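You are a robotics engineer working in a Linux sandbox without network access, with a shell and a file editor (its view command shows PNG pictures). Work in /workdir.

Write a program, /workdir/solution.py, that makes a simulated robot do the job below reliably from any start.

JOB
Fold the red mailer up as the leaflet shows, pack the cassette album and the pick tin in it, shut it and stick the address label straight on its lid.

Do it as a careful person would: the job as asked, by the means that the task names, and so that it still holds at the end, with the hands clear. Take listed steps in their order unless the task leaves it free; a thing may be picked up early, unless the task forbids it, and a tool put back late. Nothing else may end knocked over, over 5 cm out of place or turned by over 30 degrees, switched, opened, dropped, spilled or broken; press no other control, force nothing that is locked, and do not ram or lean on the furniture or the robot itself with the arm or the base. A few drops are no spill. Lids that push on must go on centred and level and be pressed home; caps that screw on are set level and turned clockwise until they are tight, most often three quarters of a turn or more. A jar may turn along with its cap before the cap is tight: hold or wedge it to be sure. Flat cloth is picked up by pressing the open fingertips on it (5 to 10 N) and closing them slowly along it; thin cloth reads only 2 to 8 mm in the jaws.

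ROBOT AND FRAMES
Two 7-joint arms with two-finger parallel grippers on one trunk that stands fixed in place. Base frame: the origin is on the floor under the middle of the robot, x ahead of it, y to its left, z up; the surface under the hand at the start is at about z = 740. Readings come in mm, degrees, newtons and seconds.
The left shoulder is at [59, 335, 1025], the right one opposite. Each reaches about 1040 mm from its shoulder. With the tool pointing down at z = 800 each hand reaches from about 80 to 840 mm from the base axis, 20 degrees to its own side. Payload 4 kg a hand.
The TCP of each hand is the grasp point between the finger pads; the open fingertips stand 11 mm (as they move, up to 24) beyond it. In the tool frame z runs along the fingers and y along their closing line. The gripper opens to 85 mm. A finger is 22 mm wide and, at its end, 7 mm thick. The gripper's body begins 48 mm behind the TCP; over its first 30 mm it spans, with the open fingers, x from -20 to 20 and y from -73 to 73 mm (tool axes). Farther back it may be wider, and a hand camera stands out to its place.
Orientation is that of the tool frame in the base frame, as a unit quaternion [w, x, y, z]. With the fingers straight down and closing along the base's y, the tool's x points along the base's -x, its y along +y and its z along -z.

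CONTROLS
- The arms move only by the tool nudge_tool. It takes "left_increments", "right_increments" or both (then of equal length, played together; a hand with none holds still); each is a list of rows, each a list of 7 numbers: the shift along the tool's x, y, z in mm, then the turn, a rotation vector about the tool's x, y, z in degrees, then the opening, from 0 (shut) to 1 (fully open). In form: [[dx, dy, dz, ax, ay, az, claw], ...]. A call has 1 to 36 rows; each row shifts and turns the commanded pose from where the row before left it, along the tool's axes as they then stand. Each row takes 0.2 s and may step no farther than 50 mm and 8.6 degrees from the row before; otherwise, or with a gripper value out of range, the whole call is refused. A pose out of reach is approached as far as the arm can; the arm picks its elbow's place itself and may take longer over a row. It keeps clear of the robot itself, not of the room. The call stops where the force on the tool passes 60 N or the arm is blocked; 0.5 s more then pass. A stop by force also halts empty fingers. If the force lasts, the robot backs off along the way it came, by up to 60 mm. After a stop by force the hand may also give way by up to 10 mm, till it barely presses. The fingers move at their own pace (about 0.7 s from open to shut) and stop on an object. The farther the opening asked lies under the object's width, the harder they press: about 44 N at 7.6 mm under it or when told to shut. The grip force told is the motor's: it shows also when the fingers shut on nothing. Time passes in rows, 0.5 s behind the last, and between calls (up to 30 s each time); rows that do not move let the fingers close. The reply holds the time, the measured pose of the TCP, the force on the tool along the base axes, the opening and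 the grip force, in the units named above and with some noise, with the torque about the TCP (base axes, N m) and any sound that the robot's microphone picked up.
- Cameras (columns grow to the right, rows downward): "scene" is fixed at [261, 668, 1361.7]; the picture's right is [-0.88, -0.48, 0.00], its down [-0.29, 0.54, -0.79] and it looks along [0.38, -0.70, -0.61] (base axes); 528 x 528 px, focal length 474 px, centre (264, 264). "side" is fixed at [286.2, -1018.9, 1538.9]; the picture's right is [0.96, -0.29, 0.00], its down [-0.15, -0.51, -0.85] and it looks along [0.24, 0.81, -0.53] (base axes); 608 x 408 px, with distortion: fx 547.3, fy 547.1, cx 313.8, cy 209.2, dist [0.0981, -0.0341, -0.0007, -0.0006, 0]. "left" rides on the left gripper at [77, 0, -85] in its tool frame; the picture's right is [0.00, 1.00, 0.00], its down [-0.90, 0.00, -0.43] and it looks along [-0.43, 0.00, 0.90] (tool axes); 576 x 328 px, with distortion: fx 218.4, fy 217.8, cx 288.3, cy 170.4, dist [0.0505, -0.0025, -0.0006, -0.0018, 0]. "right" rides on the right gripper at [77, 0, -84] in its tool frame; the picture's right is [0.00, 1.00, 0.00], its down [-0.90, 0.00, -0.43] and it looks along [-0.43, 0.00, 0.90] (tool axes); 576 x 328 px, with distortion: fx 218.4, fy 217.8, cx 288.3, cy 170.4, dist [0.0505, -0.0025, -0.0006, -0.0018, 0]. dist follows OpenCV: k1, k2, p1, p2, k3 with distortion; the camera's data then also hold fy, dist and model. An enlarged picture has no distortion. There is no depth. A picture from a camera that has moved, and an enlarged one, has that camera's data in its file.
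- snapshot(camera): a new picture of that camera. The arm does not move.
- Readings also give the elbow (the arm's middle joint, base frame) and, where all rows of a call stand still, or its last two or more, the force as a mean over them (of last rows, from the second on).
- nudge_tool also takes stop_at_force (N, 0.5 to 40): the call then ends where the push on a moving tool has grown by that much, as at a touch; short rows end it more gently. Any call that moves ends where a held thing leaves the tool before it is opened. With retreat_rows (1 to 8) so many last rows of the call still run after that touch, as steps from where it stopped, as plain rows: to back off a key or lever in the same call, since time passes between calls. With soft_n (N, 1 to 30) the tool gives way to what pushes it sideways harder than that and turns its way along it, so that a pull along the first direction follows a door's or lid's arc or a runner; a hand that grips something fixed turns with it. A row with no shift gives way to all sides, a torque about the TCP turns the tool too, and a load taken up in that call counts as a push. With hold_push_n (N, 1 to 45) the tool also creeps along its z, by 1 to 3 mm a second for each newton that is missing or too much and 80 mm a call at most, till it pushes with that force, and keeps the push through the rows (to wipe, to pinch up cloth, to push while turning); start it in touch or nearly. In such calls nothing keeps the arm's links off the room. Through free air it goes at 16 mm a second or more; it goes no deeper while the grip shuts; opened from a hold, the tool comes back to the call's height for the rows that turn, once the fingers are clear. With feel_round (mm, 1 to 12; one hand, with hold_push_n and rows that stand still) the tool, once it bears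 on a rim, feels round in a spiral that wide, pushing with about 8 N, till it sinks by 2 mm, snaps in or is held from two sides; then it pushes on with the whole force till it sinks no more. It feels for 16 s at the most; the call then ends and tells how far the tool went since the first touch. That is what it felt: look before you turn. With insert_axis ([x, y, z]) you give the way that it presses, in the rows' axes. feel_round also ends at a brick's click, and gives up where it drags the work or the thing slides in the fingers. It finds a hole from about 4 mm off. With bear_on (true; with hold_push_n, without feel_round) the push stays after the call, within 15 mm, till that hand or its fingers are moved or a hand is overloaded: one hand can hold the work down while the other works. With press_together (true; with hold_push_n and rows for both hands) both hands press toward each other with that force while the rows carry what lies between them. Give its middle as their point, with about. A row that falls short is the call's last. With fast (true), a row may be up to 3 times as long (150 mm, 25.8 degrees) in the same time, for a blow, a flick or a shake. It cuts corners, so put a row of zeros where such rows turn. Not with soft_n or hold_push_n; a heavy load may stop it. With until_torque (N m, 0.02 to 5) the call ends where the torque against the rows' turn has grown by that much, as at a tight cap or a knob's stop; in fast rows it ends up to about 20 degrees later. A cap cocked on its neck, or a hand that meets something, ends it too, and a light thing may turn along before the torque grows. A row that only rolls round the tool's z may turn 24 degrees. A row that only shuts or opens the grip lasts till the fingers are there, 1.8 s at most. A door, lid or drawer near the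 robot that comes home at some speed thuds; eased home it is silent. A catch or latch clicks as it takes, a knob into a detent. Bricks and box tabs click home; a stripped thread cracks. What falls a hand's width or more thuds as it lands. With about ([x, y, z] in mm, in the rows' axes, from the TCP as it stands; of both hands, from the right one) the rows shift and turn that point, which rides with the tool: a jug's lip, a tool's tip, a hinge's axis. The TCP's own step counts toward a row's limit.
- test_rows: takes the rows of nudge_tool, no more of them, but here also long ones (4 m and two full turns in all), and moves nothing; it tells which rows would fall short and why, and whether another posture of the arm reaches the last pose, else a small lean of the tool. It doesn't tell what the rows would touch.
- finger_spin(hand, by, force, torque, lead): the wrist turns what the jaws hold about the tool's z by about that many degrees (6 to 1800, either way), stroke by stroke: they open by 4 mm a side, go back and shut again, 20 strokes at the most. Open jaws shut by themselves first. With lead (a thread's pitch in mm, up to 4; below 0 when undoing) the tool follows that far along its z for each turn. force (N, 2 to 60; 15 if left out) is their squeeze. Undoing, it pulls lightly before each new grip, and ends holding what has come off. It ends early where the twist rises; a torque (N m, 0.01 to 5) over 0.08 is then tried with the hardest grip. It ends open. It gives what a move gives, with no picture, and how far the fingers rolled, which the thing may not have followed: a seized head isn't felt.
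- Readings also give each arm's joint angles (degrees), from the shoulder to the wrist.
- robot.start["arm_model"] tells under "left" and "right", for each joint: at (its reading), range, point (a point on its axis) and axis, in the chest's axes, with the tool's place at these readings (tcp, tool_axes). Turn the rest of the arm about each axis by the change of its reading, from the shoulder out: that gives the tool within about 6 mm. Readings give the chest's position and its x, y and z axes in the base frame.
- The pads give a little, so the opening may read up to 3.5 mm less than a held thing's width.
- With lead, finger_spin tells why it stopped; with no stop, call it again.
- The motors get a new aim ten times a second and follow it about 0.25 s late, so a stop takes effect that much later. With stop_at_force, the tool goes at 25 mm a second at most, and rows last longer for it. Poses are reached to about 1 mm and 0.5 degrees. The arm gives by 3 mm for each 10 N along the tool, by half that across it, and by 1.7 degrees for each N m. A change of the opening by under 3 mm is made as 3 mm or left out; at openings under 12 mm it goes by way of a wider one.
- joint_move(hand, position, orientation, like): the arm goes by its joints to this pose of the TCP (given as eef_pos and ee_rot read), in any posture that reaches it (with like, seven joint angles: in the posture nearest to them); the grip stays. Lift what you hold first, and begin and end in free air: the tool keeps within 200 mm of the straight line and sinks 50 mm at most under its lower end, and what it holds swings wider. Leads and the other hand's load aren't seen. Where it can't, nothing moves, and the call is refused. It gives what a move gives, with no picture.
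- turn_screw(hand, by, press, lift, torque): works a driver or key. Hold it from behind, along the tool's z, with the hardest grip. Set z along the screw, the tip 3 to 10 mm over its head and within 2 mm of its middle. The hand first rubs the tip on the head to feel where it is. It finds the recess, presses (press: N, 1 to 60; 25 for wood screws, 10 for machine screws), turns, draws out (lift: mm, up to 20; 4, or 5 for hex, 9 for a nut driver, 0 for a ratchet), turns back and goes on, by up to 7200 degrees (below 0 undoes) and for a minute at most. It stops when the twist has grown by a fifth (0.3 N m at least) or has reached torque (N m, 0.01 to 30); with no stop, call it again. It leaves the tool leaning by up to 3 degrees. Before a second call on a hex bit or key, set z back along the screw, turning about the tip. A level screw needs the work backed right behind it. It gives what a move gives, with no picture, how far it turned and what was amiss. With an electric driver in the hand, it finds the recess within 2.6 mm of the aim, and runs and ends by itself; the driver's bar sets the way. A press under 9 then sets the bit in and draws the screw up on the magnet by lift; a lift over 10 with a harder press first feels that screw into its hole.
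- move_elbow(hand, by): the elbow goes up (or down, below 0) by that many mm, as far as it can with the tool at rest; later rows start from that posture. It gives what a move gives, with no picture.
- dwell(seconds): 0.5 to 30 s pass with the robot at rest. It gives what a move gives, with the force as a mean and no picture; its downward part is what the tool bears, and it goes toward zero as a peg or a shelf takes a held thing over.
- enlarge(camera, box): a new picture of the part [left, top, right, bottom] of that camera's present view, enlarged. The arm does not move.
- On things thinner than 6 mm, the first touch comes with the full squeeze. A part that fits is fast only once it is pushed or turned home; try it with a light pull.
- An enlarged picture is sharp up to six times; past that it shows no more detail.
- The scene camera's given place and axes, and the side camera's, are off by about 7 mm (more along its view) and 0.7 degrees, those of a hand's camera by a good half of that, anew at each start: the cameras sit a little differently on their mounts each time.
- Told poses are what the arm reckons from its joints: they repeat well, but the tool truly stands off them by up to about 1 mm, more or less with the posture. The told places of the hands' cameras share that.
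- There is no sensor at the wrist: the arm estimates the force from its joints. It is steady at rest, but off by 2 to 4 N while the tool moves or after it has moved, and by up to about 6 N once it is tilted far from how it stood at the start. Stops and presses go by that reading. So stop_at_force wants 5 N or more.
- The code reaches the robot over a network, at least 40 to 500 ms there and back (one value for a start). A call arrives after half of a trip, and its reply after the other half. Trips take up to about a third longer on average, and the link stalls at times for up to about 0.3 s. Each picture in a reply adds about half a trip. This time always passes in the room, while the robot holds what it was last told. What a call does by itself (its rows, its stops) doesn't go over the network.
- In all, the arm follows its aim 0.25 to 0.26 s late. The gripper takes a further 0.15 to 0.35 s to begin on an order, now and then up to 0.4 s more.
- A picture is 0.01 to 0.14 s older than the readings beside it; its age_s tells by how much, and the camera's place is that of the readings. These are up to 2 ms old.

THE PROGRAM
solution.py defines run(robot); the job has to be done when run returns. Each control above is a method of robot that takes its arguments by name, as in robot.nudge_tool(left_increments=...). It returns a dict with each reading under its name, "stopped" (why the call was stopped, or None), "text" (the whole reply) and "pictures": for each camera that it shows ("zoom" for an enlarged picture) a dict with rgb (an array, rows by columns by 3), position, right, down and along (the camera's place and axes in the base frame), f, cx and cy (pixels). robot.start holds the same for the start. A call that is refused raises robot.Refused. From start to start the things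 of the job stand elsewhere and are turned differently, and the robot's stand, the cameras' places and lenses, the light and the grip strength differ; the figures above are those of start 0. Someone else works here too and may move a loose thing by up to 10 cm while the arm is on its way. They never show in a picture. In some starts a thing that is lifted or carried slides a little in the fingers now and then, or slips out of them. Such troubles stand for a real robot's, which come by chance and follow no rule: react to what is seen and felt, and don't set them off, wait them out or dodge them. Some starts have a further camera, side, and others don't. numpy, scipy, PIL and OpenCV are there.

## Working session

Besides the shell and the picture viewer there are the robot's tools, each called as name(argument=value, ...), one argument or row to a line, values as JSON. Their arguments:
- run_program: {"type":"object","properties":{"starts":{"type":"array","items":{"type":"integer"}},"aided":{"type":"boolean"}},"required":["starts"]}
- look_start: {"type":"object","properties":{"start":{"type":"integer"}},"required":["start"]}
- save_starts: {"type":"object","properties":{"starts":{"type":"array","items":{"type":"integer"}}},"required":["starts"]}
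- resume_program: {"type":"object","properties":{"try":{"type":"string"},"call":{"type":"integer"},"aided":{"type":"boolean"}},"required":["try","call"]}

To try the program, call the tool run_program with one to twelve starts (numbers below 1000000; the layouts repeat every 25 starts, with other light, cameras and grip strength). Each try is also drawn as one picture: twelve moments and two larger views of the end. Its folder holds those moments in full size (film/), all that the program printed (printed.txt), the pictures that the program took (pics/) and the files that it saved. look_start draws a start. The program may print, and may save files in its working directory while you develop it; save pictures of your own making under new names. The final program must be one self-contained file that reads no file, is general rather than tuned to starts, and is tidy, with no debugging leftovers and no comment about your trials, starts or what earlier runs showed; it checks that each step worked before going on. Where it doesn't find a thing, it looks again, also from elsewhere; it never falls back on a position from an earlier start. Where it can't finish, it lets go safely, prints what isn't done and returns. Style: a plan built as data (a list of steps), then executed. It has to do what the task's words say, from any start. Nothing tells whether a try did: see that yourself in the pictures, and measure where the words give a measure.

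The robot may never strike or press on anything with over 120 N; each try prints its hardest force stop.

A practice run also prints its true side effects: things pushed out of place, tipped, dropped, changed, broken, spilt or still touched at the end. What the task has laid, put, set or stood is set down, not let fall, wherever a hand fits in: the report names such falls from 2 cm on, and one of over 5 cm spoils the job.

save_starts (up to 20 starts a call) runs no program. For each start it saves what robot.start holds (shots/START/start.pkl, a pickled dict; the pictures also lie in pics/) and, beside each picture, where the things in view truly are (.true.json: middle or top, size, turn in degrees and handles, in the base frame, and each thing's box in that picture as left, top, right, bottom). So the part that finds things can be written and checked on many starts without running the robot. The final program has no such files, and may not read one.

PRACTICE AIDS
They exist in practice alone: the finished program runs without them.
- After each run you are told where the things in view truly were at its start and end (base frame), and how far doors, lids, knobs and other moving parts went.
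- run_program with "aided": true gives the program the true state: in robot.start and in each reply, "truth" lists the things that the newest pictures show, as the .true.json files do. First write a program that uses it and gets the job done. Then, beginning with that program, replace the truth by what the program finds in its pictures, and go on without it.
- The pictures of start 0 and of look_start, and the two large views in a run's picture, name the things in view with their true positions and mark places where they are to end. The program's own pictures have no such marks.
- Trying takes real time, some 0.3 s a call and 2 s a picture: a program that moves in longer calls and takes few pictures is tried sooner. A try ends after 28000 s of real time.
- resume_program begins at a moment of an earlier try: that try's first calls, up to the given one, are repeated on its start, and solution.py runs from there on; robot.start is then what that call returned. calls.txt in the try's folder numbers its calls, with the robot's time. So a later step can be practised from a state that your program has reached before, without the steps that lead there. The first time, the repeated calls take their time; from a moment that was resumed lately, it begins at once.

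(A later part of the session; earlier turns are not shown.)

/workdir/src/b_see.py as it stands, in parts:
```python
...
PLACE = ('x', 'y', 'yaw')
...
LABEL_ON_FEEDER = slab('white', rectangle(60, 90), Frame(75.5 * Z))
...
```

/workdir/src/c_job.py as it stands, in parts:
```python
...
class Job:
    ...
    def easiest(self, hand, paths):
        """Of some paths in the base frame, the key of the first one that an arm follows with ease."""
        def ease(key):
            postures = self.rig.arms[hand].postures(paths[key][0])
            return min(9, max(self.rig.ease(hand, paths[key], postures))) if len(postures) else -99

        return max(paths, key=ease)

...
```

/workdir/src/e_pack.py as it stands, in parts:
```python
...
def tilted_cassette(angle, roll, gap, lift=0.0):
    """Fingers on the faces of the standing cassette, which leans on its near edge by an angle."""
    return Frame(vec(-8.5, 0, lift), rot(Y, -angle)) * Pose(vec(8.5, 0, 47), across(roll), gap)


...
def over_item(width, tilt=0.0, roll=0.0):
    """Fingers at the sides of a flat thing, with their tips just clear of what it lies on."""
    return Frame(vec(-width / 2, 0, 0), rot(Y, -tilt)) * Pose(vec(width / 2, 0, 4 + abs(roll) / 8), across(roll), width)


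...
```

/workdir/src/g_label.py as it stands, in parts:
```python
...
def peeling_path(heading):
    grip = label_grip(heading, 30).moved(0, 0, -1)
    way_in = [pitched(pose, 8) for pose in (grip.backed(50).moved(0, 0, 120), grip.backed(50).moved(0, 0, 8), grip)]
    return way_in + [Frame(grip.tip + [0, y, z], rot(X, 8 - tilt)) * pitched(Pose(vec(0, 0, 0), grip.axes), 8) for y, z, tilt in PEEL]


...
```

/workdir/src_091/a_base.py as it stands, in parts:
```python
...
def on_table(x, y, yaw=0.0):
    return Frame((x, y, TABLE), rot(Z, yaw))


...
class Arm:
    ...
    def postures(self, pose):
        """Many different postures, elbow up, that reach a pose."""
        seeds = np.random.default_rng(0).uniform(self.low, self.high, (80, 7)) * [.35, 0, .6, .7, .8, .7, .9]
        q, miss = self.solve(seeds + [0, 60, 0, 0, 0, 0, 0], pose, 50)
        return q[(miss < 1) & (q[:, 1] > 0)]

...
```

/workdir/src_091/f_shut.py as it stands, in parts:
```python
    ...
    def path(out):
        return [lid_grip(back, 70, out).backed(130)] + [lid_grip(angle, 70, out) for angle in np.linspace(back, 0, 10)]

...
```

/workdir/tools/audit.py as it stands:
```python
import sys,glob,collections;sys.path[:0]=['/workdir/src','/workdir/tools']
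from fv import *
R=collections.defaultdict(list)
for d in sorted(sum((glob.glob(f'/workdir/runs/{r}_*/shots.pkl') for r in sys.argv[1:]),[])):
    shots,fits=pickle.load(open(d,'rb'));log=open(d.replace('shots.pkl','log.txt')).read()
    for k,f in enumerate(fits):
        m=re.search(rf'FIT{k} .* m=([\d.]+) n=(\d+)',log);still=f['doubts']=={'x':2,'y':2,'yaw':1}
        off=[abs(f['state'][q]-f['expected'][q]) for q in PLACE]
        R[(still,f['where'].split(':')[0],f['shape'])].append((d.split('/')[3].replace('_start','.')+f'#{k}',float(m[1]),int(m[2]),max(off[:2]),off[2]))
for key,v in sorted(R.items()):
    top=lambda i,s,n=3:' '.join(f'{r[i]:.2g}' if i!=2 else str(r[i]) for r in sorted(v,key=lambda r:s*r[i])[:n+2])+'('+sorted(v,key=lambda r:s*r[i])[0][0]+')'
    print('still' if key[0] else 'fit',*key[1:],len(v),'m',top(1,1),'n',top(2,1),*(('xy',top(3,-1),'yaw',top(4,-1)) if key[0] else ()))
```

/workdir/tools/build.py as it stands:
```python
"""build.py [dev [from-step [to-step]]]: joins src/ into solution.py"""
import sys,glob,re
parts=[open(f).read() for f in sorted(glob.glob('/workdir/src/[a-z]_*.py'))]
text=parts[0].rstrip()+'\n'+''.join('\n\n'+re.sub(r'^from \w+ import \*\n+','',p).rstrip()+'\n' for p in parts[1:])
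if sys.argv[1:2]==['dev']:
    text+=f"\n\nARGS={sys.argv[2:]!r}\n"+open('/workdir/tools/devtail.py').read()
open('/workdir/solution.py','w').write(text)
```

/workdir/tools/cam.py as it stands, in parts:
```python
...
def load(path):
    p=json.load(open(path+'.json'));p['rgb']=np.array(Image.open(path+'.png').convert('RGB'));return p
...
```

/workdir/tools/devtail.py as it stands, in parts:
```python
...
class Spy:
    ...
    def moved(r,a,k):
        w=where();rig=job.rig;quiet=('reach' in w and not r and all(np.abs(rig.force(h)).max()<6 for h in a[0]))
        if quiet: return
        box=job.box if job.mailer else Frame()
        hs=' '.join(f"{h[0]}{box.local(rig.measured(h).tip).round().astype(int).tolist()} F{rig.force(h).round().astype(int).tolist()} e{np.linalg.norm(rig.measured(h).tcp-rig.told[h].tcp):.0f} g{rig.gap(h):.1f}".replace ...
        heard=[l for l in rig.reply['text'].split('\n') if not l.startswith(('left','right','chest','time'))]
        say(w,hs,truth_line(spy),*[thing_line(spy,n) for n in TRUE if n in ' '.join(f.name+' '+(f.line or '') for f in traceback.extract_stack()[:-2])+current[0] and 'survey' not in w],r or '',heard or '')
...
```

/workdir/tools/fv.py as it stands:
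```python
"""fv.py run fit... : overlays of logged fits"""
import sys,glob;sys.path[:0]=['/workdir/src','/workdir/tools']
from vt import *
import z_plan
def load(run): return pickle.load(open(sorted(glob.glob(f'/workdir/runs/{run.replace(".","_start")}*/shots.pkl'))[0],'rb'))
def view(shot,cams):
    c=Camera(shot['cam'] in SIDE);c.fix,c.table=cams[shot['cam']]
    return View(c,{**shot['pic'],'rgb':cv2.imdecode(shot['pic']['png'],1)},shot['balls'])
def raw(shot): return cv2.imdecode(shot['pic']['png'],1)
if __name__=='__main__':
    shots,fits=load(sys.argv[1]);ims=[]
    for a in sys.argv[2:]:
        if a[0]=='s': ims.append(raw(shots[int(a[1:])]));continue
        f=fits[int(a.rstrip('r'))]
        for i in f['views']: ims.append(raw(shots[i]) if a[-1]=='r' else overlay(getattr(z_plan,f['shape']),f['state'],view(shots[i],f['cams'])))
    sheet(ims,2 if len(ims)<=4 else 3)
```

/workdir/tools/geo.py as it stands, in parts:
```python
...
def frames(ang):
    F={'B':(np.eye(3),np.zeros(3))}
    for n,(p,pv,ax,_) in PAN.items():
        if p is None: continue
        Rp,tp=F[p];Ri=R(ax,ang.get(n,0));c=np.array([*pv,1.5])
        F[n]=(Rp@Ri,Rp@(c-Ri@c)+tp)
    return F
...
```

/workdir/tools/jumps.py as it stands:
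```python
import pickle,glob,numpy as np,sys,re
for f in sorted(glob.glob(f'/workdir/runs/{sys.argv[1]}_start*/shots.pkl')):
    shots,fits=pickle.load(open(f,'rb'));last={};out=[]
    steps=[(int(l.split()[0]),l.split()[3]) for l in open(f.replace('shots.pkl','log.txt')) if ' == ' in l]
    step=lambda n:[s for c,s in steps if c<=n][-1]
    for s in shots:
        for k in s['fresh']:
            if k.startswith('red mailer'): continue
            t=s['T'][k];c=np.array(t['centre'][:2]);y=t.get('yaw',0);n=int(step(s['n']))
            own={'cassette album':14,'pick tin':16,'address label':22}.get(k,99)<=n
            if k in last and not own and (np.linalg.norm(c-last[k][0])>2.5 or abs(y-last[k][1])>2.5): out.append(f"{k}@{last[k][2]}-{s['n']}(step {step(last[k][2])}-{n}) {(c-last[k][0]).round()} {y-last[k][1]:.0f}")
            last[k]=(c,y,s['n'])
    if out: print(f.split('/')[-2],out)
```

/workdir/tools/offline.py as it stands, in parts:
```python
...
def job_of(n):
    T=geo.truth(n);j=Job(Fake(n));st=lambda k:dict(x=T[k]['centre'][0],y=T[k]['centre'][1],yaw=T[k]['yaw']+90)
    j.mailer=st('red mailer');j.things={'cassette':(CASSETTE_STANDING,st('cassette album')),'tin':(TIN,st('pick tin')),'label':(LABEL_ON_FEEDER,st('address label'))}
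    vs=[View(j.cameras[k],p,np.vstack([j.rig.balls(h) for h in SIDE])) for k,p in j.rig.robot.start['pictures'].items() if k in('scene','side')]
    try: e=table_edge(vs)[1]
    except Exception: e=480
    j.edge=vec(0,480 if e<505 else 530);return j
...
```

```bash
cd /workdir; grep -H "FAILED\|left the tool\|thud\|blocked" runs/098_*/log.txt | cut -c1-260 | sed 's/runs\/098_start//'; python3 tools/margins.py 098; python3 tools/audit.py 098 | cut -c1-230; python3 tools/jumps.py 098 | cut -c1-200 | head -30; cat tools/ends.sh
```

```text
217/log.txt:270 776s lay_cassette:1496/carry:856 l[188,266,78] F[-2,-2,0] e0 g7.7 T(555,-10,0) BW=84 L=-38 LFE=89 LBE=89 LW=6 LO=89 LR=89 LI=90 RR=88 cassette[794, 231, 775] y-15 t0 stopped in row 7 (left hand): the held thing left the tool; the 
222/log.txt:251 625s lay_cassette:1496/carry:856 l[166,243,78] F[0,0,1] e0 g7.6 T(554,-11,0) FW=87 BW=84 L=-38 LFE=89 LBE=89 LW=9 LO=89 LR=89 LI=90 cassette[743, 217, 774] y21 t0 stopped in row 4 (left hand): the held thing left the tool; the com
lag | 1959 0(098.102 aim_label) 0(098.102 back_out) 0(098.102 carry) .. 1.00 .. 14(098.226 fold_side) 14(098.261 fold_side) 15(098.249 fold_side)
force | 1959 0(098.102 change_hands) 0(098.102 fold_ears) 0(098.102 raise_back_wall) .. 3.00 .. 30(098.249 raise_front_wall) 30(098.261 fold_side) 32(098.249 fold_side)
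raise_front_wall FW | 12 86.30(098.210) 87.30(098.214) 87.80(098.240) .. 88.80 .. 91.40(098.102) 93.80(098.226) 103.40(098.222)
gap lift_lid if job.rig.gap('left') < 2.4: | 12 2.60(098.222) 2.70(098.240) 2.80(098.102) .. 3.10 .. 3.20(098.249) 3.30(098.226) 3.30(098.261)
lift_lid BW | 12 50.70(098.205) 51.30(098.214) 51.70(098.210) .. 52.70 .. 53(098.253) 53.20(098.105) 53.70(098.102)
raise_back_wall BW | 12 55.40(098.214) 55.70(098.253) 55.70(098.261) .. 56.40 .. 56.90(098.217) 57(098.210) 57.20(098.240)
gap clamp_back_wall if not 2 < job.rig.gap('left') < 6: | 12 2.60(098.222) 2.70(098.105) 2.70(098.240) .. 2.90 .. 2.90(098.261) 3(098.226) 3.10(098.217)
fold_side RO | 12 89(098.102) 89.10(098.214) 89.60(098.105) .. 89.70 .. 90.10(098.205) 90.10(098.261) 90.20(098.253)
gap hold_wall if not 6 < job.rig.gap(hand) < 13: | 12 9.40(098.253) 9.50(098.105) 9.60(098.205) .. 9.60 .. 9.70(098.102) 9.70(098.261) 9.80(098.240)
lean_lid_back L | 12 -39.50(098.253) -39(098.102) -38.60(098.249) .. -38.10 .. -37.60(098.240) -37.50(098.210) -37.50(098.217)
fold_side LO | 12 88.80(098.226) 89(098.105) 89.10(098.217) .. 89.80 .. 89.90(098.253) 90.10(098.240) 90.50(098.261)
gap put_in if holds(job, item.width) and carry_in(job, item,  | 24 52.60(098.240) 52.80(098.105) 52.80(098.205) .. 68.60 .. 68.90(098.253) 68.90(098.261) 69(098.240)
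CASSETTE_PACKED z | 12 -0.60(098.253) -0.10(098.214) 0.10(098.261) .. 0.90 .. 1.70(098.210) 2.20(098.249) 2.60(098.226)
CASSETTE_PACKED packed m | 12 1(098.102) 1(098.105) 1(098.205) .. 1.00 .. 1(098.249) 1(098.253) 1(098.261)
TIN z | 12 15.10(098.240) 15.40(098.217) 15.70(098.210) .. 15.90 .. 16.30(098.102) 16.60(098.226) 17.80(098.222)
TIN packed m | 12 0.87(098.210) 0.89(098.205) 0.94(098.102) .. 0.96 .. 0.97(098.249) 0.98(098.222) 1(098.105)
gap grip  | 12 2.60(098.222) 2.90(098.210) 2.90(098.214) .. 3.10 .. 3.20(098.249) 3.30(098.226) 3.30(098.261)
gap pinch_wing job.mailer[f'{hand} wing'] = 170 | 24 6(098.210) 6.20(098.240) 6.30(098.222) .. 6.50 .. 6.80(098.210) 6.80(098.261) 6.90(098.102)
release_right_wing RW | 12 101.40(098.210) 101.70(098.261) 101.80(098.249) .. 102.20 .. 102.30(098.105) 102.30(098.217) 102.60(098.240)
lid angle | 12 94.20(098.102) 97.10(098.261) 98.90(098.105) .. 100.10 .. 102.20(098.217) 102.90(098.214) 109.30(098.205)
lid match | 12 0.85(098.210) 0.86(098.226) 0.87(098.249) .. 0.92 .. 0.95(098.102) 0.97(098.214) 0.99(098.222)
gap peel_label if not has_label(job): | 24 0.30(098.214) 0.30(098.214) 0.30(098.222) .. 0.40 .. 0.50(098.102) 0.50(098.217) 0.50(098.217)
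fit aim_label LABEL 12 m 0.83 0.84 0.84 0.84 0.84(098.253#43) n 123 123 124 124 124(098.205#51)
fit aim_label MAILER 12 m 0.86 0.89 0.91 0.92 0.92(098.210#43) n 388 396 399 400 401(098.205#49)
fit change_hands MAILER 12 m 0.9 0.92 0.93 0.93 0.94(098.210#17) n 522 540 541 545 547(098.253#15)
fit clamp_back_wall MAILER 12 m 0.89 0.91 0.92 0.92 0.95(098.249#15) n 509 510 513 516 519(098.253#12)
fit drag_blank MAILER 35 m 0.94 0.94 0.94 0.94 0.95(098.102#5) n 578 584 588 594 596(098.102#3)
fit fold_ears MAILER 24 m 0.92 0.92 0.93 0.94 0.94(098.222#19) n 521 522 526 526 529(098.214#15)
fit fold_side MAILER 24 m 0.9 0.92 0.93 0.93 0.93(098.249#21) n 440 440 445 447 447(098.217#16)
fit hold_lid MAILER 26 m 0.85 0.88 0.88 0.89 0.89(098.210#36) n 440 443 446 446 446(098.222#39)
fit lay_cassette CASSETTE_LYING 12 m 0.98 0.98 0.98 0.98 0.99(098.222#24) n 175 175 176 176 176(098.105#23)
fit lay_cassette CASSETTE_STANDING 15 m 0 0.88 0.95 0.97 0.97(098.217#23) n 171 172 172 172 173(098.205#22)
fit lean_lid_back MAILER 12 m 0.92 0.92 0.93 0.93 0.94(098.240#18) n 583 584 585 587 592(098.253#16)
fit lift_lid MAILER 12 m 0.9 0.92 0.92 0.93 0.93(098.210#11) n 491 491 493 495 497(098.105#11)
fit move_inward MAILER 12 m 0.88 0.89 0.92 0.93 0.93(098.261#21) n 499 507 509 510 510(098.105#21)
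fit pack CASSETTE_LYING 14 m 0.05 0.98 0.98 0.98 0.98(098.205#31) n 175 175 175 176 176(098.102#26)
fit pack CASSETTE_PACKED 13 m 0 1 1 1 1(098.205#28) n 176 176 176 176 176(098.102#29)
fit pack MAILER 25 m 0.84 0.9 0.9 0.9 0.91(098.210#30) n 535 536 536 536 537(098.205#29)
fit pack TIN 24 m 0.87 0.89 0.94 0.94 0.94(098.210#35) n 124 124 124 124 124(098.102#32)
fit peel_label LABEL_ON_FEEDER 12 m 0.97 0.97 0.97 0.97 0.98(098.105#41) n 148 148 148 148 148(098.102#41)
fit press_lid MAILER 12 m 0.85 0.86 0.87 0.88 0.89(098.210#40) n 383 384 385 387 390(098.222#41)
fit raise_back_wall MAILER 12 m 0.91 0.92 0.92 0.95 0.95(098.210#13) n 499 500 504 506 506(098.217#13)
fit raise_front_wall MAILER 12 m 0.94 0.97 0.97 0.98 0.98(098.102#9) n 680 681 682 684 685(098.214#9)
fit release_right_wing MAILER 12 m 0.82 0.87 0.88 0.88 0.9(098.210#39) n 438 442 446 446 452(098.253#37)
fit smooth_label LABEL 12 m 0.97 0.98 0.98 0.98 0.98(098.210#49) n 147 148 148 148 148(098.217#52)
fit smooth_label MAILER 24 m 0.79 0.83 0.84 0.85 0.86(098.210#48) n 368 370 371 372 378(098.205#54)
fit survey CASSETTE_LYING 1 m 0.07(098.249#0) n 175(098.249#0)
fit survey CASSETTE_STANDING 13 m 0.16 0.91 0.95 0.97 0.97(098.226#0) n 171 171 171 172 173(098.105#0)
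fit survey LABEL_ON_FEEDER 12 m 0.97 0.97 0.98 0.98 0.98(098.240#2) n 148 148 148 148 148(098.102#2)
fit survey TIN 12 m 0.98 0.98 0.98 0.99 1(098.222#1) n 124 124 124 124 124(098.102#1)
still aim_label MAILER 12 m 0.65 0.7 0.72 0.72 0.74(098.210#44) n 327 332 344 346 347(098.205#50) xy 0.79 0.6 0.58 0.54 0.43(098.226#45) yaw 0.35 0.27 0.23 0.22 0.21(098.210#44)
still drag_blank MAILER 23 m 0.9 0.9 0.91 0.91 0.91(098.217#6) n 479 479 488 488 497(098.249#5) xy 2 2 1.3 1.1 1.1(098.249#5) yaw 0.16 0.11 0.095 0.084 0.079(098.102#6)
still hold_lid MAILER 13 m 0.65 0.66 0.73 0.77 0.81(098.210#37) n 191 193 194 204 206(098.261#37) xy 7.1 6.7 5 4.2 3.3(098.249#40) yaw 0.25 0.23 0.23 0.21 0.19(098.105#37)
still lift_lid MAILER 12 m 0.74 0.85 0.87 0.88 0.88(098.249#11) n 443 443 445 446 452(098.214#10) xy 1.6 1.4 1.4 1.3 1.2(098.205#10) yaw 0.31 0.3 0.29 0.23 0.15(098.214#10)
still make_room_for_label MAILER 2 m 0.75 0.88(098.217#45) n 132 142(098.217#45) xy 1.8 1.1(098.240#43) yaw 0.19 0.15(098.240#43)
still pack CASSETTE_LYING 13 m 0 0.75 0.75 0.88 0.93(098.205#27) n 88 88 88 88 88(098.102#27) xy 3 2.4 1.7 1.6 1.6(098.249#28) yaw 0.29 0.27 0.25 0.23 0.22(098.249#28)
still pack MAILER 49 m 0.7 0.76 0.78 0.8 0.87(098.210#31) n 319 321 326 326 326(098.222#35) xy 3.8 3.5 3.5 3.2 2.6(098.226#29) yaw 1.1 0.98 0.9 0.89 0.86(098.249#32)
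still pack TIN 12 m 0.71 0.98 1 1 1(098.249#34) n 62 62 62 62 62(098.102#33) xy 4 2.9 2.7 2.5 2.5(098.249#34) yaw 0.087 0.06 0.059 0.044 0.042(098.253#31)
still peel_label LABEL_ON_FEEDER 12 m 0.96 0.99 0.99 1 1(098.102#42) n 73 74 74 74 74(098.217#44) xy 5.9 3.1 3.1 2.9 2.8(098.102#42) yaw 0.44 0.3 0.27 0.24 0.23(098.240#42)
still raise_back_wall MAILER 12 m 0.61 0.65 0.66 0.67 0.69(098.217#12) n 396 425 430 455 460(098.261#12) xy 2.3 1.5 1.4 1.2 1.2(098.102#12) yaw 0.87 0.55 0.52 0.52 0.49(098.222#12)
still raise_front_wall MAILER 12 m 0.88 0.9 0.91 0.92 0.93(098.214#8) n 454 459 461 466 467(098.226#9) xy 1.3 1.1 1.1 0.96 0.93(098.249#9) yaw 0.13 0.11 0.1 0.1 0.073(098.240#8)
still smooth_label MAILER 12 m 0.59 0.59 0.6 0.61 0.63(098.105#47) n 377 387 393 396 402(098.240#48) xy 4.7 4.5 4.4 4.4 3.9(098.105#47) yaw 0.91 0.87 0.86 0.6 0.52(098.261#47)
#!/bin/bash
for f in /workdir/runs/$1*/log.txt; do echo "$(basename $(dirname $f)): $(grep -c FAILED $f) $(grep -a END $f | sed -E 's/ (RFE|RBE|RO|RR|RI|LFE|LBE|LO|LR|LI)=(8[6-9]|9[0-4])//g; s/\(old\)//g' | cut -c1-${W:-260})"; done
```

```bash
cd /workdir && cat tools/offline.py; python3 - <<'EOF'
import json,glob,numpy as np
R={}
for n in range(25):
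    T={}
    for f in glob.glob(f'/workdir/shots/{n}/pics/*.true.json'): T.update({t['name']:t for t in json.load(open(f))['things']})
    print(n,*[f"{k.split()[-1][:4]}({T[k]['centre'][0]:.0f},{T[k]['centre'][1]:.0f},{T[k]['yaw']+90:.0f})" for k in('red mailer','cassette album','pick tin','address label') if k in T])
EOF
```

```text
import sys;sys.path[:0]=['/workdir/src','/workdir/tools']
from z_plan import *
import geo,time
np.set_printoptions(precision=1,suppress=True,linewidth=200)
EDGES={}
class Fake:
    def __init__(s,n): s.start=geo.start(n)
def job_of(n):
    T=geo.truth(n);j=Job(Fake(n));st=lambda k:dict(x=T[k]['centre'][0],y=T[k]['centre'][1],yaw=T[k]['yaw']+90)
    j.mailer=st('red mailer');j.things={'cassette':(CASSETTE_STANDING,st('cassette album')),'tin':(TIN,st('pick tin')),'label':(LABEL_ON_FEEDER,st('address label'))}
    vs=[View(j.cameras[k],p,np.vstack([j.rig.balls(h) for h in SIDE])) for k,p in j.rig.robot.start['pictures'].items() if k in('scene','side')]
    try: e=table_edge(vs)[1]
    except Exception: e=480
    j.edge=vec(0,480 if e<505 else 530);return j
if __name__=='__main__':
  for n in range(25):
    j=job_of(n);t=time.time();spot=work_spot(j);room=Room(j.obstacles());F=on_table(*spot)
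    c=lambda path:round(float(room.clearance(sweep([F*p for p in path])).min()))if room.clearance(sweep([F*p for p in path])).min()<999 else 999
    blank=mailer_points({'x':0,'y':0,'yaw':0})-TABLE*Z
    r=drag_route(j,spot)
    print(n,spot[:2],'fork',c(fork_path(-13)+bending_path(40,115)),'clamp',c(clamp_path()),'ears',[c(ears_path(h)) for h in SIDE],'side',[c(sum(side_path(h,-13),[])) for h in SIDE],'blank',round(room.tree.query(F(blank))[0].min()),'drag',round(room.tree.query(j.box(blank))[0].min()),round(min(room.tree.query(on_table(*s)(blank))[0].min() for s in r)),round(time.time()-t,1))
0 mail(629,0,11) albu(771,270,-23) tin(542,293,-15) labe(583,-301,-26)
1 mail(635,69,-2) albu(701,368,-17) tin(584,322,8) labe(583,-342,22)
2 mail(594,12,1) albu(828,301,4) tin(553,328,4) labe(756,-213,-11)
3 mail(609,116,-4) albu(772,279,-3) tin(660,362,20) labe(655,-332,12)
4 mail(626,10,11) albu(750,226,36) tin(609,302,7) labe(727,-303,-5)
5 mail(637,-169,14) albu(853,137,39) tin(598,176,-6) labe(745,-376,-19)
6 mail(622,0,-13) albu(755,170,13) tin(731,318,8) labe(770,-359,-22)
7 mail(593,71,-2) albu(747,345,38) tin(593,347,1) labe(722,-218,-13)
8 mail(601,23,1) albu(824,297,9) tin(722,261,24) labe(732,-233,-25)
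9 mail(621,7,1) albu(808,332,32) tin(569,314,-6) labe(719,-250,-14)
10 mail(604,15,0) albu(835,283,-5) tin(761,259,23) labe(787,-325,0)
11 mail(592,-14,-4) albu(822,237,27) tin(733,228,21) labe(677,-316,20)
12 mail(641,78,-23) albu(746,385,-4) tin(569,324,-28) labe(690,-298,-36)
13 mail(627,11,-9) albu(749,223,-32) tin(649,362,-13) labe(707,-270,13)
14 mail(613,-23,-25) albu(729,234,7) tin(545,286,2) labe(788,-247,-24)
15 mail(606,1,1) albu(866,232,-5) tin(745,328,-19) labe(788,-256,27)
16 mail(612,17,-3) albu(836,221,-26) tin(626,358,-21) labe(693,-290,-4)
17 mail(595,-31,6) albu(859,250,-20) tin(722,334,-2) labe(739,-320,36)
18 mail(626,-30,16) albu(781,236,-20) tin(542,293,-11) labe(571,-350,14)
19 mail(598,-20,6) albu(828,255,20) tin(713,318,6) labe(789,-235,-32)
20 mail(607,14,13) albu(770,229,-19) tin(631,379,-31) labe(652,-322,-33)
21 mail(629,70,-9) albu(842,225,4) tin(774,271,-10) labe(759,-323,23)
22 mail(633,1,5) albu(741,218,21) tin(746,333,-12) labe(728,-198,-16)
23 mail(620,30,-2) albu(773,263,-13) tin(615,322,18) labe(619,-346,24)
24 mail(614,78,-21) albu(706,371,-18) tin(634,357,-8) labe(763,-253,-34)
```

```bash
cd /workdir && cat > tools/off3.py <<'EOF'
from offline import *
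from multiprocessing import Pool
job=job_of(0);job.rig.balls=lambda h:np.array([[0,0,0,0.]])
def e(h,path):
    P=job.rig.arms[h].postures(path[0]);return round(max(job.rig.ease(h,path,P))) if len(P) else -99
def label(s):
    frame=LABEL_ON_FEEDER.frames(dict(zip(PLACE,s)))[0]
    paths={h:[frame*p for p in peeling_path(h)] for h in (75,67,60,52,45,37,30,22,15)}
    h=job.easiest('right',paths);return f'{h}/{e("right",paths[h])}'
def cassette(s):
    here=on_table(*s);leans=((0,0),(12,0),(12,15),(12,-15),(24,0),(24,15),(24,-15),(24,30),(24,-30))
    paths={w:[here*tilted_cassette(*w,75,l) for l in (70,0)] for w in leans};w=job.easiest('left',paths);return f'{w[0]},{w[1]}/{e("left",paths[w])}'
def tin(s):
    here=on_table(*s);leans=((0,0),(0,12),(0,-12),(6,0),(6,20),(6,-20),(12,0),(12,20),(12,-20))
    paths={w:[here*over_item(53,*w).moved(0,0,z) for z in (80,0)] for w in leans};w=job.easiest('left',paths);return f'{w[0]},{w[1]}/{e("left",paths[w])}'
if __name__=='__main__':
  with Pool(4) as p:
    for f,xs,ys,yaws in((label,(560,640,740,805),(-190,-290,-385),(-38,0,20,38)),(cassette,(700,820,880),(130,260,390),(-38,0,38)),(tin,(530,780,840),(170,390),(-35,0,35))):
        print(f.__name__,'yaws',yaws)
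        for x in xs:
            r=p.map(f,[(x,y,a) for y in ys for a in yaws]);print(x,' | '.join(f'y{y}: '+' '.join(r[i*len(yaws):(i+1)*len(yaws)]) for i,y in enumerate(ys)))
EOF
cd tools && OMP_NUM_THREADS=1 timeout 560 python3 off3.py
```

```text
label yaws (-38, 0, 20, 38)
560 y-190: 15/11 75/30 75/30 67/19 | y-290: 75/5 75/29 75/20 60/13 | y-385: 75/15 75/22 67/14 45/17
640 y-190: 22/10 75/30 75/25 60/16 | y-290: 75/15 75/30 67/23 52/14 | y-385: 75/26 75/23 60/17 37/23
740 y-190: 75/22 75/30 67/17 45/25 | y-290: 75/29 75/30 60/14 37/26 | y-385: 75/30 67/29 45/30 30/22
805 y-190: 75/30 75/30 52/30 37/21 | y-290: 75/30 67/30 45/30 30/22 | y-385: 75/30 60/30 37/30 22/23
cassette yaws (-38, 0, 38)
700 y130: 0,0/30 0,0/30 0,0/30 | y260: 0,0/30 0,0/30 0,0/30 | y390: 0,0/30 0,0/30 0,0/30
820 y130: 12,0/12 12,0/17 12,15/30 | y260: 12,0/27 12,0/30 12,0/19 | y390: 12,0/21 12,0/30 12,0/27
880 y130: 24,0/23 24,0/30 24,15/30 | y260: 12,-15/16 24,0/30 12,15/19 | y390: 12,-15/20 24,0/30 12,15/17
tin yaws (-35, 0, 35)
530 y170: 0,0/30 0,0/30 0,0/30 | y390: 0,0/30 0,0/30 0,0/30
780 y170: 0,-12/19 6,0/27 0,12/30 | y390: 0,-12/30 0,-12/13 0,12/30
840 y170: 12,-20/30 12,20/20 6,20/30 | y390: 6,-20/30 12,0/20 6,20/30
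```

```bash
cd /workdir && python3 tools/build.py && python3 tools/unused.py; wc -l solution.py; tail -40 solution.py; grep -n -i -E "truth|debug|open\(|pickle|start [0-9]|TODO" solution.py | head
```

```text
unused top: ['run']
dups: []
unused attrs []
undefined set()
lines 1930 longest 134 over 130: 3
1930 solution.py
    Step('fold and lock the left wall', fold_side, ('left',), tries=2),
    Step('move the box in from the edge', move_inward),
    Step('lay the cassette flat', lay_cassette),
    Step('pack the cassette', pack, ('cassette',)),
    Step('pack the tin', pack, ('tin',)),
    Step('hold the lid upright', hold_lid, tries=3, remedy=let_go),
    Step("fold the lid's right wing in", fold_right_wing, tries=2),
    Step("fold the lid's left wing in", fold_left_wing, tries=2),
    Step('let go of the right wing', release_right_wing, tries=3, remedy=pinch_right_wing_again),
    Step('tuck the flap in', tuck_flap, tries=3, remedy=refold_right_wing),
    Step('press the lid shut', press_lid, tries=2, remedy=return_to_lid),
    Step('peel the label off', peel_label, tries=4),
    Step('make room for the hand with the label', make_room_for_label),
    Step('line the label up over the lid', aim_label, tries=2),
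    Step('stick the label on the lid', stick_label),
    Step('smooth the label down', smooth_label),
    Step('take the hands away', withdraw),
]


def carry_out(job, step):
    for tries_left in reversed(range(step.tries)):
        try:
            return step.action(job, *step.arguments)
        except Failed:
            if not tries_left:
                raise
        if step.remedy:
            step.remedy(job)


def run(robot):
    job = Job(robot)
    for index, step in enumerate(PLAN):
        try:
            carry_out(job, step)
        except (Failed, robot.Refused) as reason:
            let_go(job)
            print(f'Stopped: {reason}.  Not done:', '; '.join(step.name for step in PLAN[index:]))
            return
```

run_program(
  starts=[300,301,302,303,304,305,306,307,308,309,310,311],
)

```text
start 300: the program ran to its end; ended at 1036 s after 425 calls; force stops 0; side effects: none; picture: runs/099_start300/film.png
truly, at the start (base frame, mm): red mailer middle [629.0, 0.0, 741.0], turned -79.0 degrees; cassette album middle [771.0, 270.0, 774.0], turned -113.0 degrees; red mailer inside top [633.0, 0.0, 743.0], turned -79.0 degrees; pick tin middle [542.0, 293.0, 750.0], turned -105.0 degrees; address label middle [583.0, -301.0, 816.0], turned -116.0 degrees; red mailer right front ear middle [573.0, -122.0, 741.0], turned to -0.0 degrees (shut 90.0, open 0.0); label feeder middle [631.0, -324.0, 777.0], turned -116.0 degrees; red mailer right inner wall middle [661.0, -168.0, 741.0], turned to 0.0 degrees (shut 90.0, open 0.0); red mailer right wall top middle [656.0, -141.0, 741.0], turned to 0.0 degrees (shut 90.0, open 0.0); red mailer right outer wall middle [650.0, -112.0, 741.0], turned to -0.0 degrees (shut 90.0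, open 0.0); red mailer front wall middle [551.0, -15.0, 741.0], turned to 0.0 degrees (shut 90.0, open 0.0); red mailer right back ear middle [726.0, -92.0, 741.0], turned to 0.0 degrees (shut 90.0, open 0.0); red mailer left front ear middle [531.0, 91.0, 741.0], turned to -0.0 degrees (shut 90.0, open 0.0); red mailer left inner wall middle [596.0, 168.0, 741.0], turned to 0.0 degrees (shut 90.0, open 0.0); red mailer left wall top middle [601.0, 140.0, 741.0], turned to 0.0 degrees (shut 90.0, open 0.0); red mailer back wall middle [707.0, 15.0, 741.0], turned to -0.0 degrees (shut 90.0, open 0.0)
truly, at the end (base frame, mm): red mailer middle [558.0, -10.0, 741.0], turned -88.0 degrees; cassette album middle [550.0, -13.0, 751.0], turned -87.0 degrees; red mailer inside top [562.0, -10.0, 743.0], turned -88.0 degrees; pick tin middle [555.0, -24.0, 770.0], turned -88.0 degrees; address label middle [564.0, -10.0, 792.0], turned -88.0 degrees; label feeder middle [631.0, -324.0, 777.0], turned -116.0 degrees; red mailer right wall top middle [561.0, -96.0, 793.0], turned to 88.7 degrees (shut 90.0, open 0.0); red mailer right front ear middle [529.0, -97.0, 767.0], turned to 89.4 degrees (shut 90.0, open 0.0); red mailer left wall top middle [555.0, 75.0, 793.0], turned to 90.0 degrees (shut 90.0, open 0.0); red mailer right outer wall middle [561.0, -99.0, 767.0], turned to 89.4 degrees (shut 90.0, open 0.0); red mailer right inner wall middle [561.0, -92.0, 768.0], turned to 90.5 degrees (shut 90.0, open 0.0); red mailer left front ear middle [523.0, 74.0, 767.0], turned to 89.4 degrees (shut 90.0, open 0.0); red mailer right lid wing middle [566.0, -83.0, 772.0], turned to 103.3 degrees (shut 90.0, open 0.0); red mailer left outer wall middle [555.0, 78.0,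 767.0], turned to 89.4 degrees (shut 90.0, open 0.0); red mailer right back ear middle [594.0, -94.0, 768.0], turned to 89.4 degrees (shut 90.0, open 0.0); red mailer left inner wall middle [555.0, 71.0, 768.0], turned to 89.2 degrees (shut 90.0, open 0.0)
truly, parts that move: red mailer right front ear turns from 90 (shut) to 0 (open) degrees: -0 at the start, -27.9 to 156 on the way, 89.4 at the end; red mailer right inner wall turns from 90 (shut) to 0 (open) degrees: 0 at the start, 0 to 109.3 on the way, 90.5 at the end; red mailer right wall top turns from 90 (shut) to 0 (open) degrees: 0 at the start, 0 to 93.4 on the way, 88.7 at the end; red mailer right outer wall turns from 90 (shut) to 0 (open) degrees: -0 at the start, -0 to 90.5 on the way, 89.4 at the end; red mailer front wall turns from 90 (shut) to 0 (open) degrees: 0 at the start, 0 to 146.7 on the way, 86.6 at the end; red mailer right back ear turns from 90 (shut) to 0 (open) degrees: 0 at the start, 0 to 166.3 on the way, 89.4 at the end; red mailer left front ear turns from 90 (shut) to 0 (open) degrees: -0 at the start, -27.9 to 159.7 on the way, 89.4 at the end; red mailer left inner wall turns from 90 (shut) to 0 (open) degrees: 0 at the start, 0 to 109.5 on the way, 89.2 at the end

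start 301: the program ran to its end; ended at 1045 s after 432 calls; force stops 0; side effects: none; picture: runs/099_start301/film.png
truly, at the start (base frame, mm): red mailer middle [635.0, 69.0, 741.0], turned -92.0 degrees; cassette album middle [701.0, 367.0, 774.0], turned -107.0 degrees; red mailer inside top [639.0, 69.0, 743.0], turned -92.0 degrees; pick tin middle [584.0, 322.0, 750.0], turned -82.0 degrees; address label middle [583.0, -343.0, 816.0], turned -68.0 degrees; label feeder middle [632.0, -323.0, 777.0], turned -68.0 degrees; red mailer left front ear middle [561.0, 180.0, 741.0], turned to -0.0 degrees (shut 90.0, open 0.0); red mailer right inner wall middle [628.0, -102.0, 741.0], turned to 0.0 degrees (shut 90.0, open 0.0); red mailer right front ear middle [552.0, -37.0, 741.0], turned to -0.0 degrees (shut 90.0, open 0.0); red mailer right wall top middle [629.0, -74.0, 741.0], turned to 0.0 degrees (shut 90.0, open 0.0); red mailer left inner wall middle [641.0, 240.0, 741.0], turned to 0.0 degrees (shut 90.0, open 0.0); red mailer left wall top middle [640.0, 211.0, 741.0], turned to 0.0 degrees (shut 90.0, open 0.0); red mailer right outer wall middle [630.0, -45.0, 741.0], turned to -0.0 degrees (shut 90.0, open 0.0); red mailer left outer wall middle [639.0, 183.0, 741.0], turned to -0.0 degrees (shut 90.0, open 0.0); red mailer front wall middle [556.0, 72.0, 741.0], turned to 0.0 degrees (shut 90.0, open 0.0); red mailer right back ear middle [709.0, -43.0, 741.0], turned to 0.0 degrees (shut 90.0, open 0.0)
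truly, at the end (base frame, mm): red mailer middle [560.0, -11.0, 741.0], turned -88.0 degrees; cassette album middle [548.0, -13.0, 751.0], turned -89.0 degrees; red mailer inside top [564.0, -11.0, 743.0], turned -88.0 degrees; pick tin middle [553.0, -24.0, 770.0], turned -88.0 degrees; address label middle [566.0, -12.0, 792.0], turned -88.0 degrees; label feeder middle [632.0, -323.0, 777.0], turned -68.0 degrees; red mailer right wall top middle [562.0, -96.0, 793.0], turned to 88.5 degrees (shut 90.0, open 0.0); red mailer right front ear middle [531.0, -97.0, 767.0], turned to 89.4 degrees (shut 90.0, open 0.0); red mailer left wall top middle [558.0, 74.0, 793.0], turned to 88.3 degrees (shut 90.0, open 0.0); red mailer right outer wall middle [563.0, -100.0, 767.0], turned to 89.4 degrees (shut 90.0, open 0.0); red mailer right inner wall middle [562.0, -93.0, 768.0], turned to 90.7 degrees (shut 90.0, open 0.0); red mailer left front ear middle [526.0, 73.0, 767.0], turned to 89.4 degrees (shut 90.0, open 0.0); red mailer right lid wing middle [568.0, -84.0, 772.0], turned to 103.3 degrees (shut 90.0, open 0.0); red mailer left outer wall middle [558.0, 77.0, 767.0], turned to 89.4 degrees (shut 90.0, open 0.0); red mailer right back ear middle [595.0, -95.0, 768.0], turned to 89.4 degrees (shut 90.0, open 0.0); red mailer left inner wall middle [558.0, 70.0, 768.0], turned to 90.9 degrees (shut 90.0, open 0.0)
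truly, parts that move: red mailer left front ear turns from 90 (shut) to 0 (open) degrees: -0 at the start, -27.9 to 162.6 on the way, 89.4 at the end; red mailer right inner wall turns from 90 (shut) to 0 (open) degrees: 0 at the start, 0 to 109.2 on the way, 90.7 at the end; red mailer right front ear turns from 90 (shut) to 0 (open) degrees: -0 at the start, -27.9 to 155.4 on the way, 89.4 at the end; red mailer right wall top turns from 90 (shut) to 0 (open) degrees: 0 at the start, 0 to 93.7 on the way, 88.5 at the end; red mailer left inner wall turns from 90 (shut) to 0 (open) degrees: 0 at the start, 0 to 108.5 on the way, 90.9 at the end; red mailer left wall top turns from 90 (shut) to 0 (open) degrees: 0 at the start, 0 to 92.2 on the way, 88.3 at the end; red mailer right outer wall turns from 90 (shut) to 0 (open) degrees: -0 at the start, -0 to 90.5 on the way, 89.4 at the end; red mailer left outer wall turns from 90 (shut) to 0 (open) degrees: -0 at the start, -0 to 90.5 on the way, 89.4 at the end

start 302: the program ran to its end; ended at 1108 s after 425 calls; force stops 0; side effects: none; picture: runs/099_start302/film.png
truly, at the start (base frame, mm): red mailer middle [594.0, 13.0, 741.0], turned -89.0 degrees; cassette album middle [828.0, 301.0, 774.0], turned -86.0 degrees; red mailer inside top [598.0, 13.0, 743.0], turned -89.0 degrees; pick tin middle [553.0, 328.0, 750.0], turned -86.0 degrees; address label middle [756.0, -212.0, 816.0], turned -101.0 degrees; red mailer right front ear middle [518.0, -98.0, 741.0], turned to -0.0 degrees (shut 90.0, open 0.0); red mailer right inner wall middle [598.0, -159.0, 741.0], turned to 0.0 degrees (shut 90.0, open 0.0); red mailer right wall top middle [597.0, -130.0, 741.0],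 turned to 0.0 degrees (shut 90.0, open 0.0); red mailer right outer wall middle [597.0, -101.0, 741.0], turned to -0.0 degrees (shut 90.0, open 0.0); red mailer left inner wall middle [590.0, 184.0, 741.0], turned to 0.0 degrees (shut 90.0, open 0.0); red mailer front wall middle [515.0, 11.0, 741.0], turned to 0.0 degrees (shut 90.0, open 0.0); red mailer right back ear middle [675.0, -94.0, 741.0], turned to 0.0 degrees (shut 90.0, open 0.0); red mailer left wall top middle [591.0, 155.0, 741.0], turned to 0.0 degrees (shut 90.0, open 0.0); red mailer left front ear middle [514.0, 119.0, 741.0], turned to -0.0 degrees (shut 90.0, open 0.0); red mailer left outer wall middle [592.0, 126.0, 741.0], turned to -0.0 degrees (shut 90.0, open 0.0); red mailer back wall middle [674.0, 14.0, 741.0], turned to -0.0 degrees (shut 90.0, open 0.0)
truly, at the end (base frame, mm): red mailer middle [560.0, -12.0, 741.0], turned -87.0 degrees; cassette album middle [550.0, -14.0, 751.0], turned -87.0 degrees; pick tin middle [556.0, -25.0, 770.0], turned -86.0 degrees; address label middle [566.0, -11.0, 792.0], turned -87.0 degrees; red mailer right wall top middle [565.0, -97.0, 793.0], turned to 88.9 degrees (shut 90.0, open 0.0); red mailer right front ear middle [533.0, -98.0, 766.0], turned to 89.4 degrees (shut 90.0, open 0.0); red mailer left wall top middle [556.0, 74.0, 793.0], turned to 89.0 degrees (shut 90.0, open 0.0); red mailer right outer wall middle [565.0, -100.0, 767.0], turned to 89.4 degrees (shut 90.0, open 0.0); red mailer right inner wall middle [564.0, -93.0, 768.0], turned to 90.3 degrees (shut 90.0, open 0.0); red mailer left front ear middle [525.0, 72.0, 766.0], turned to 89.4 degrees (shut 90.0, open 0.0); red mailer right lid wing middle [570.0, -84.0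, 772.0], turned to 103.3 degrees (shut 90.0, open 0.0); red mailer left outer wall middle [556.0, 77.0, 767.0], turned to 89.4 degrees (shut 90.0, open 0.0); red mailer left inner wall middle [557.0, 70.0, 768.0], turned to 90.2 degrees (shut 90.0, open 0.0); red mailer right back ear middle [598.0, -95.0, 768.0], turned to 89.5 degrees (shut 90.0, open 0.0); red mailer left lid wing middle [563.0, 61.0, 772.0], turned to 103.3 degrees (shut 90.0, open 0.0); red mailer left back ear middle [589.0, 75.0, 768.0], turned to 89.4 degrees (shut 90.0, open 0.0)
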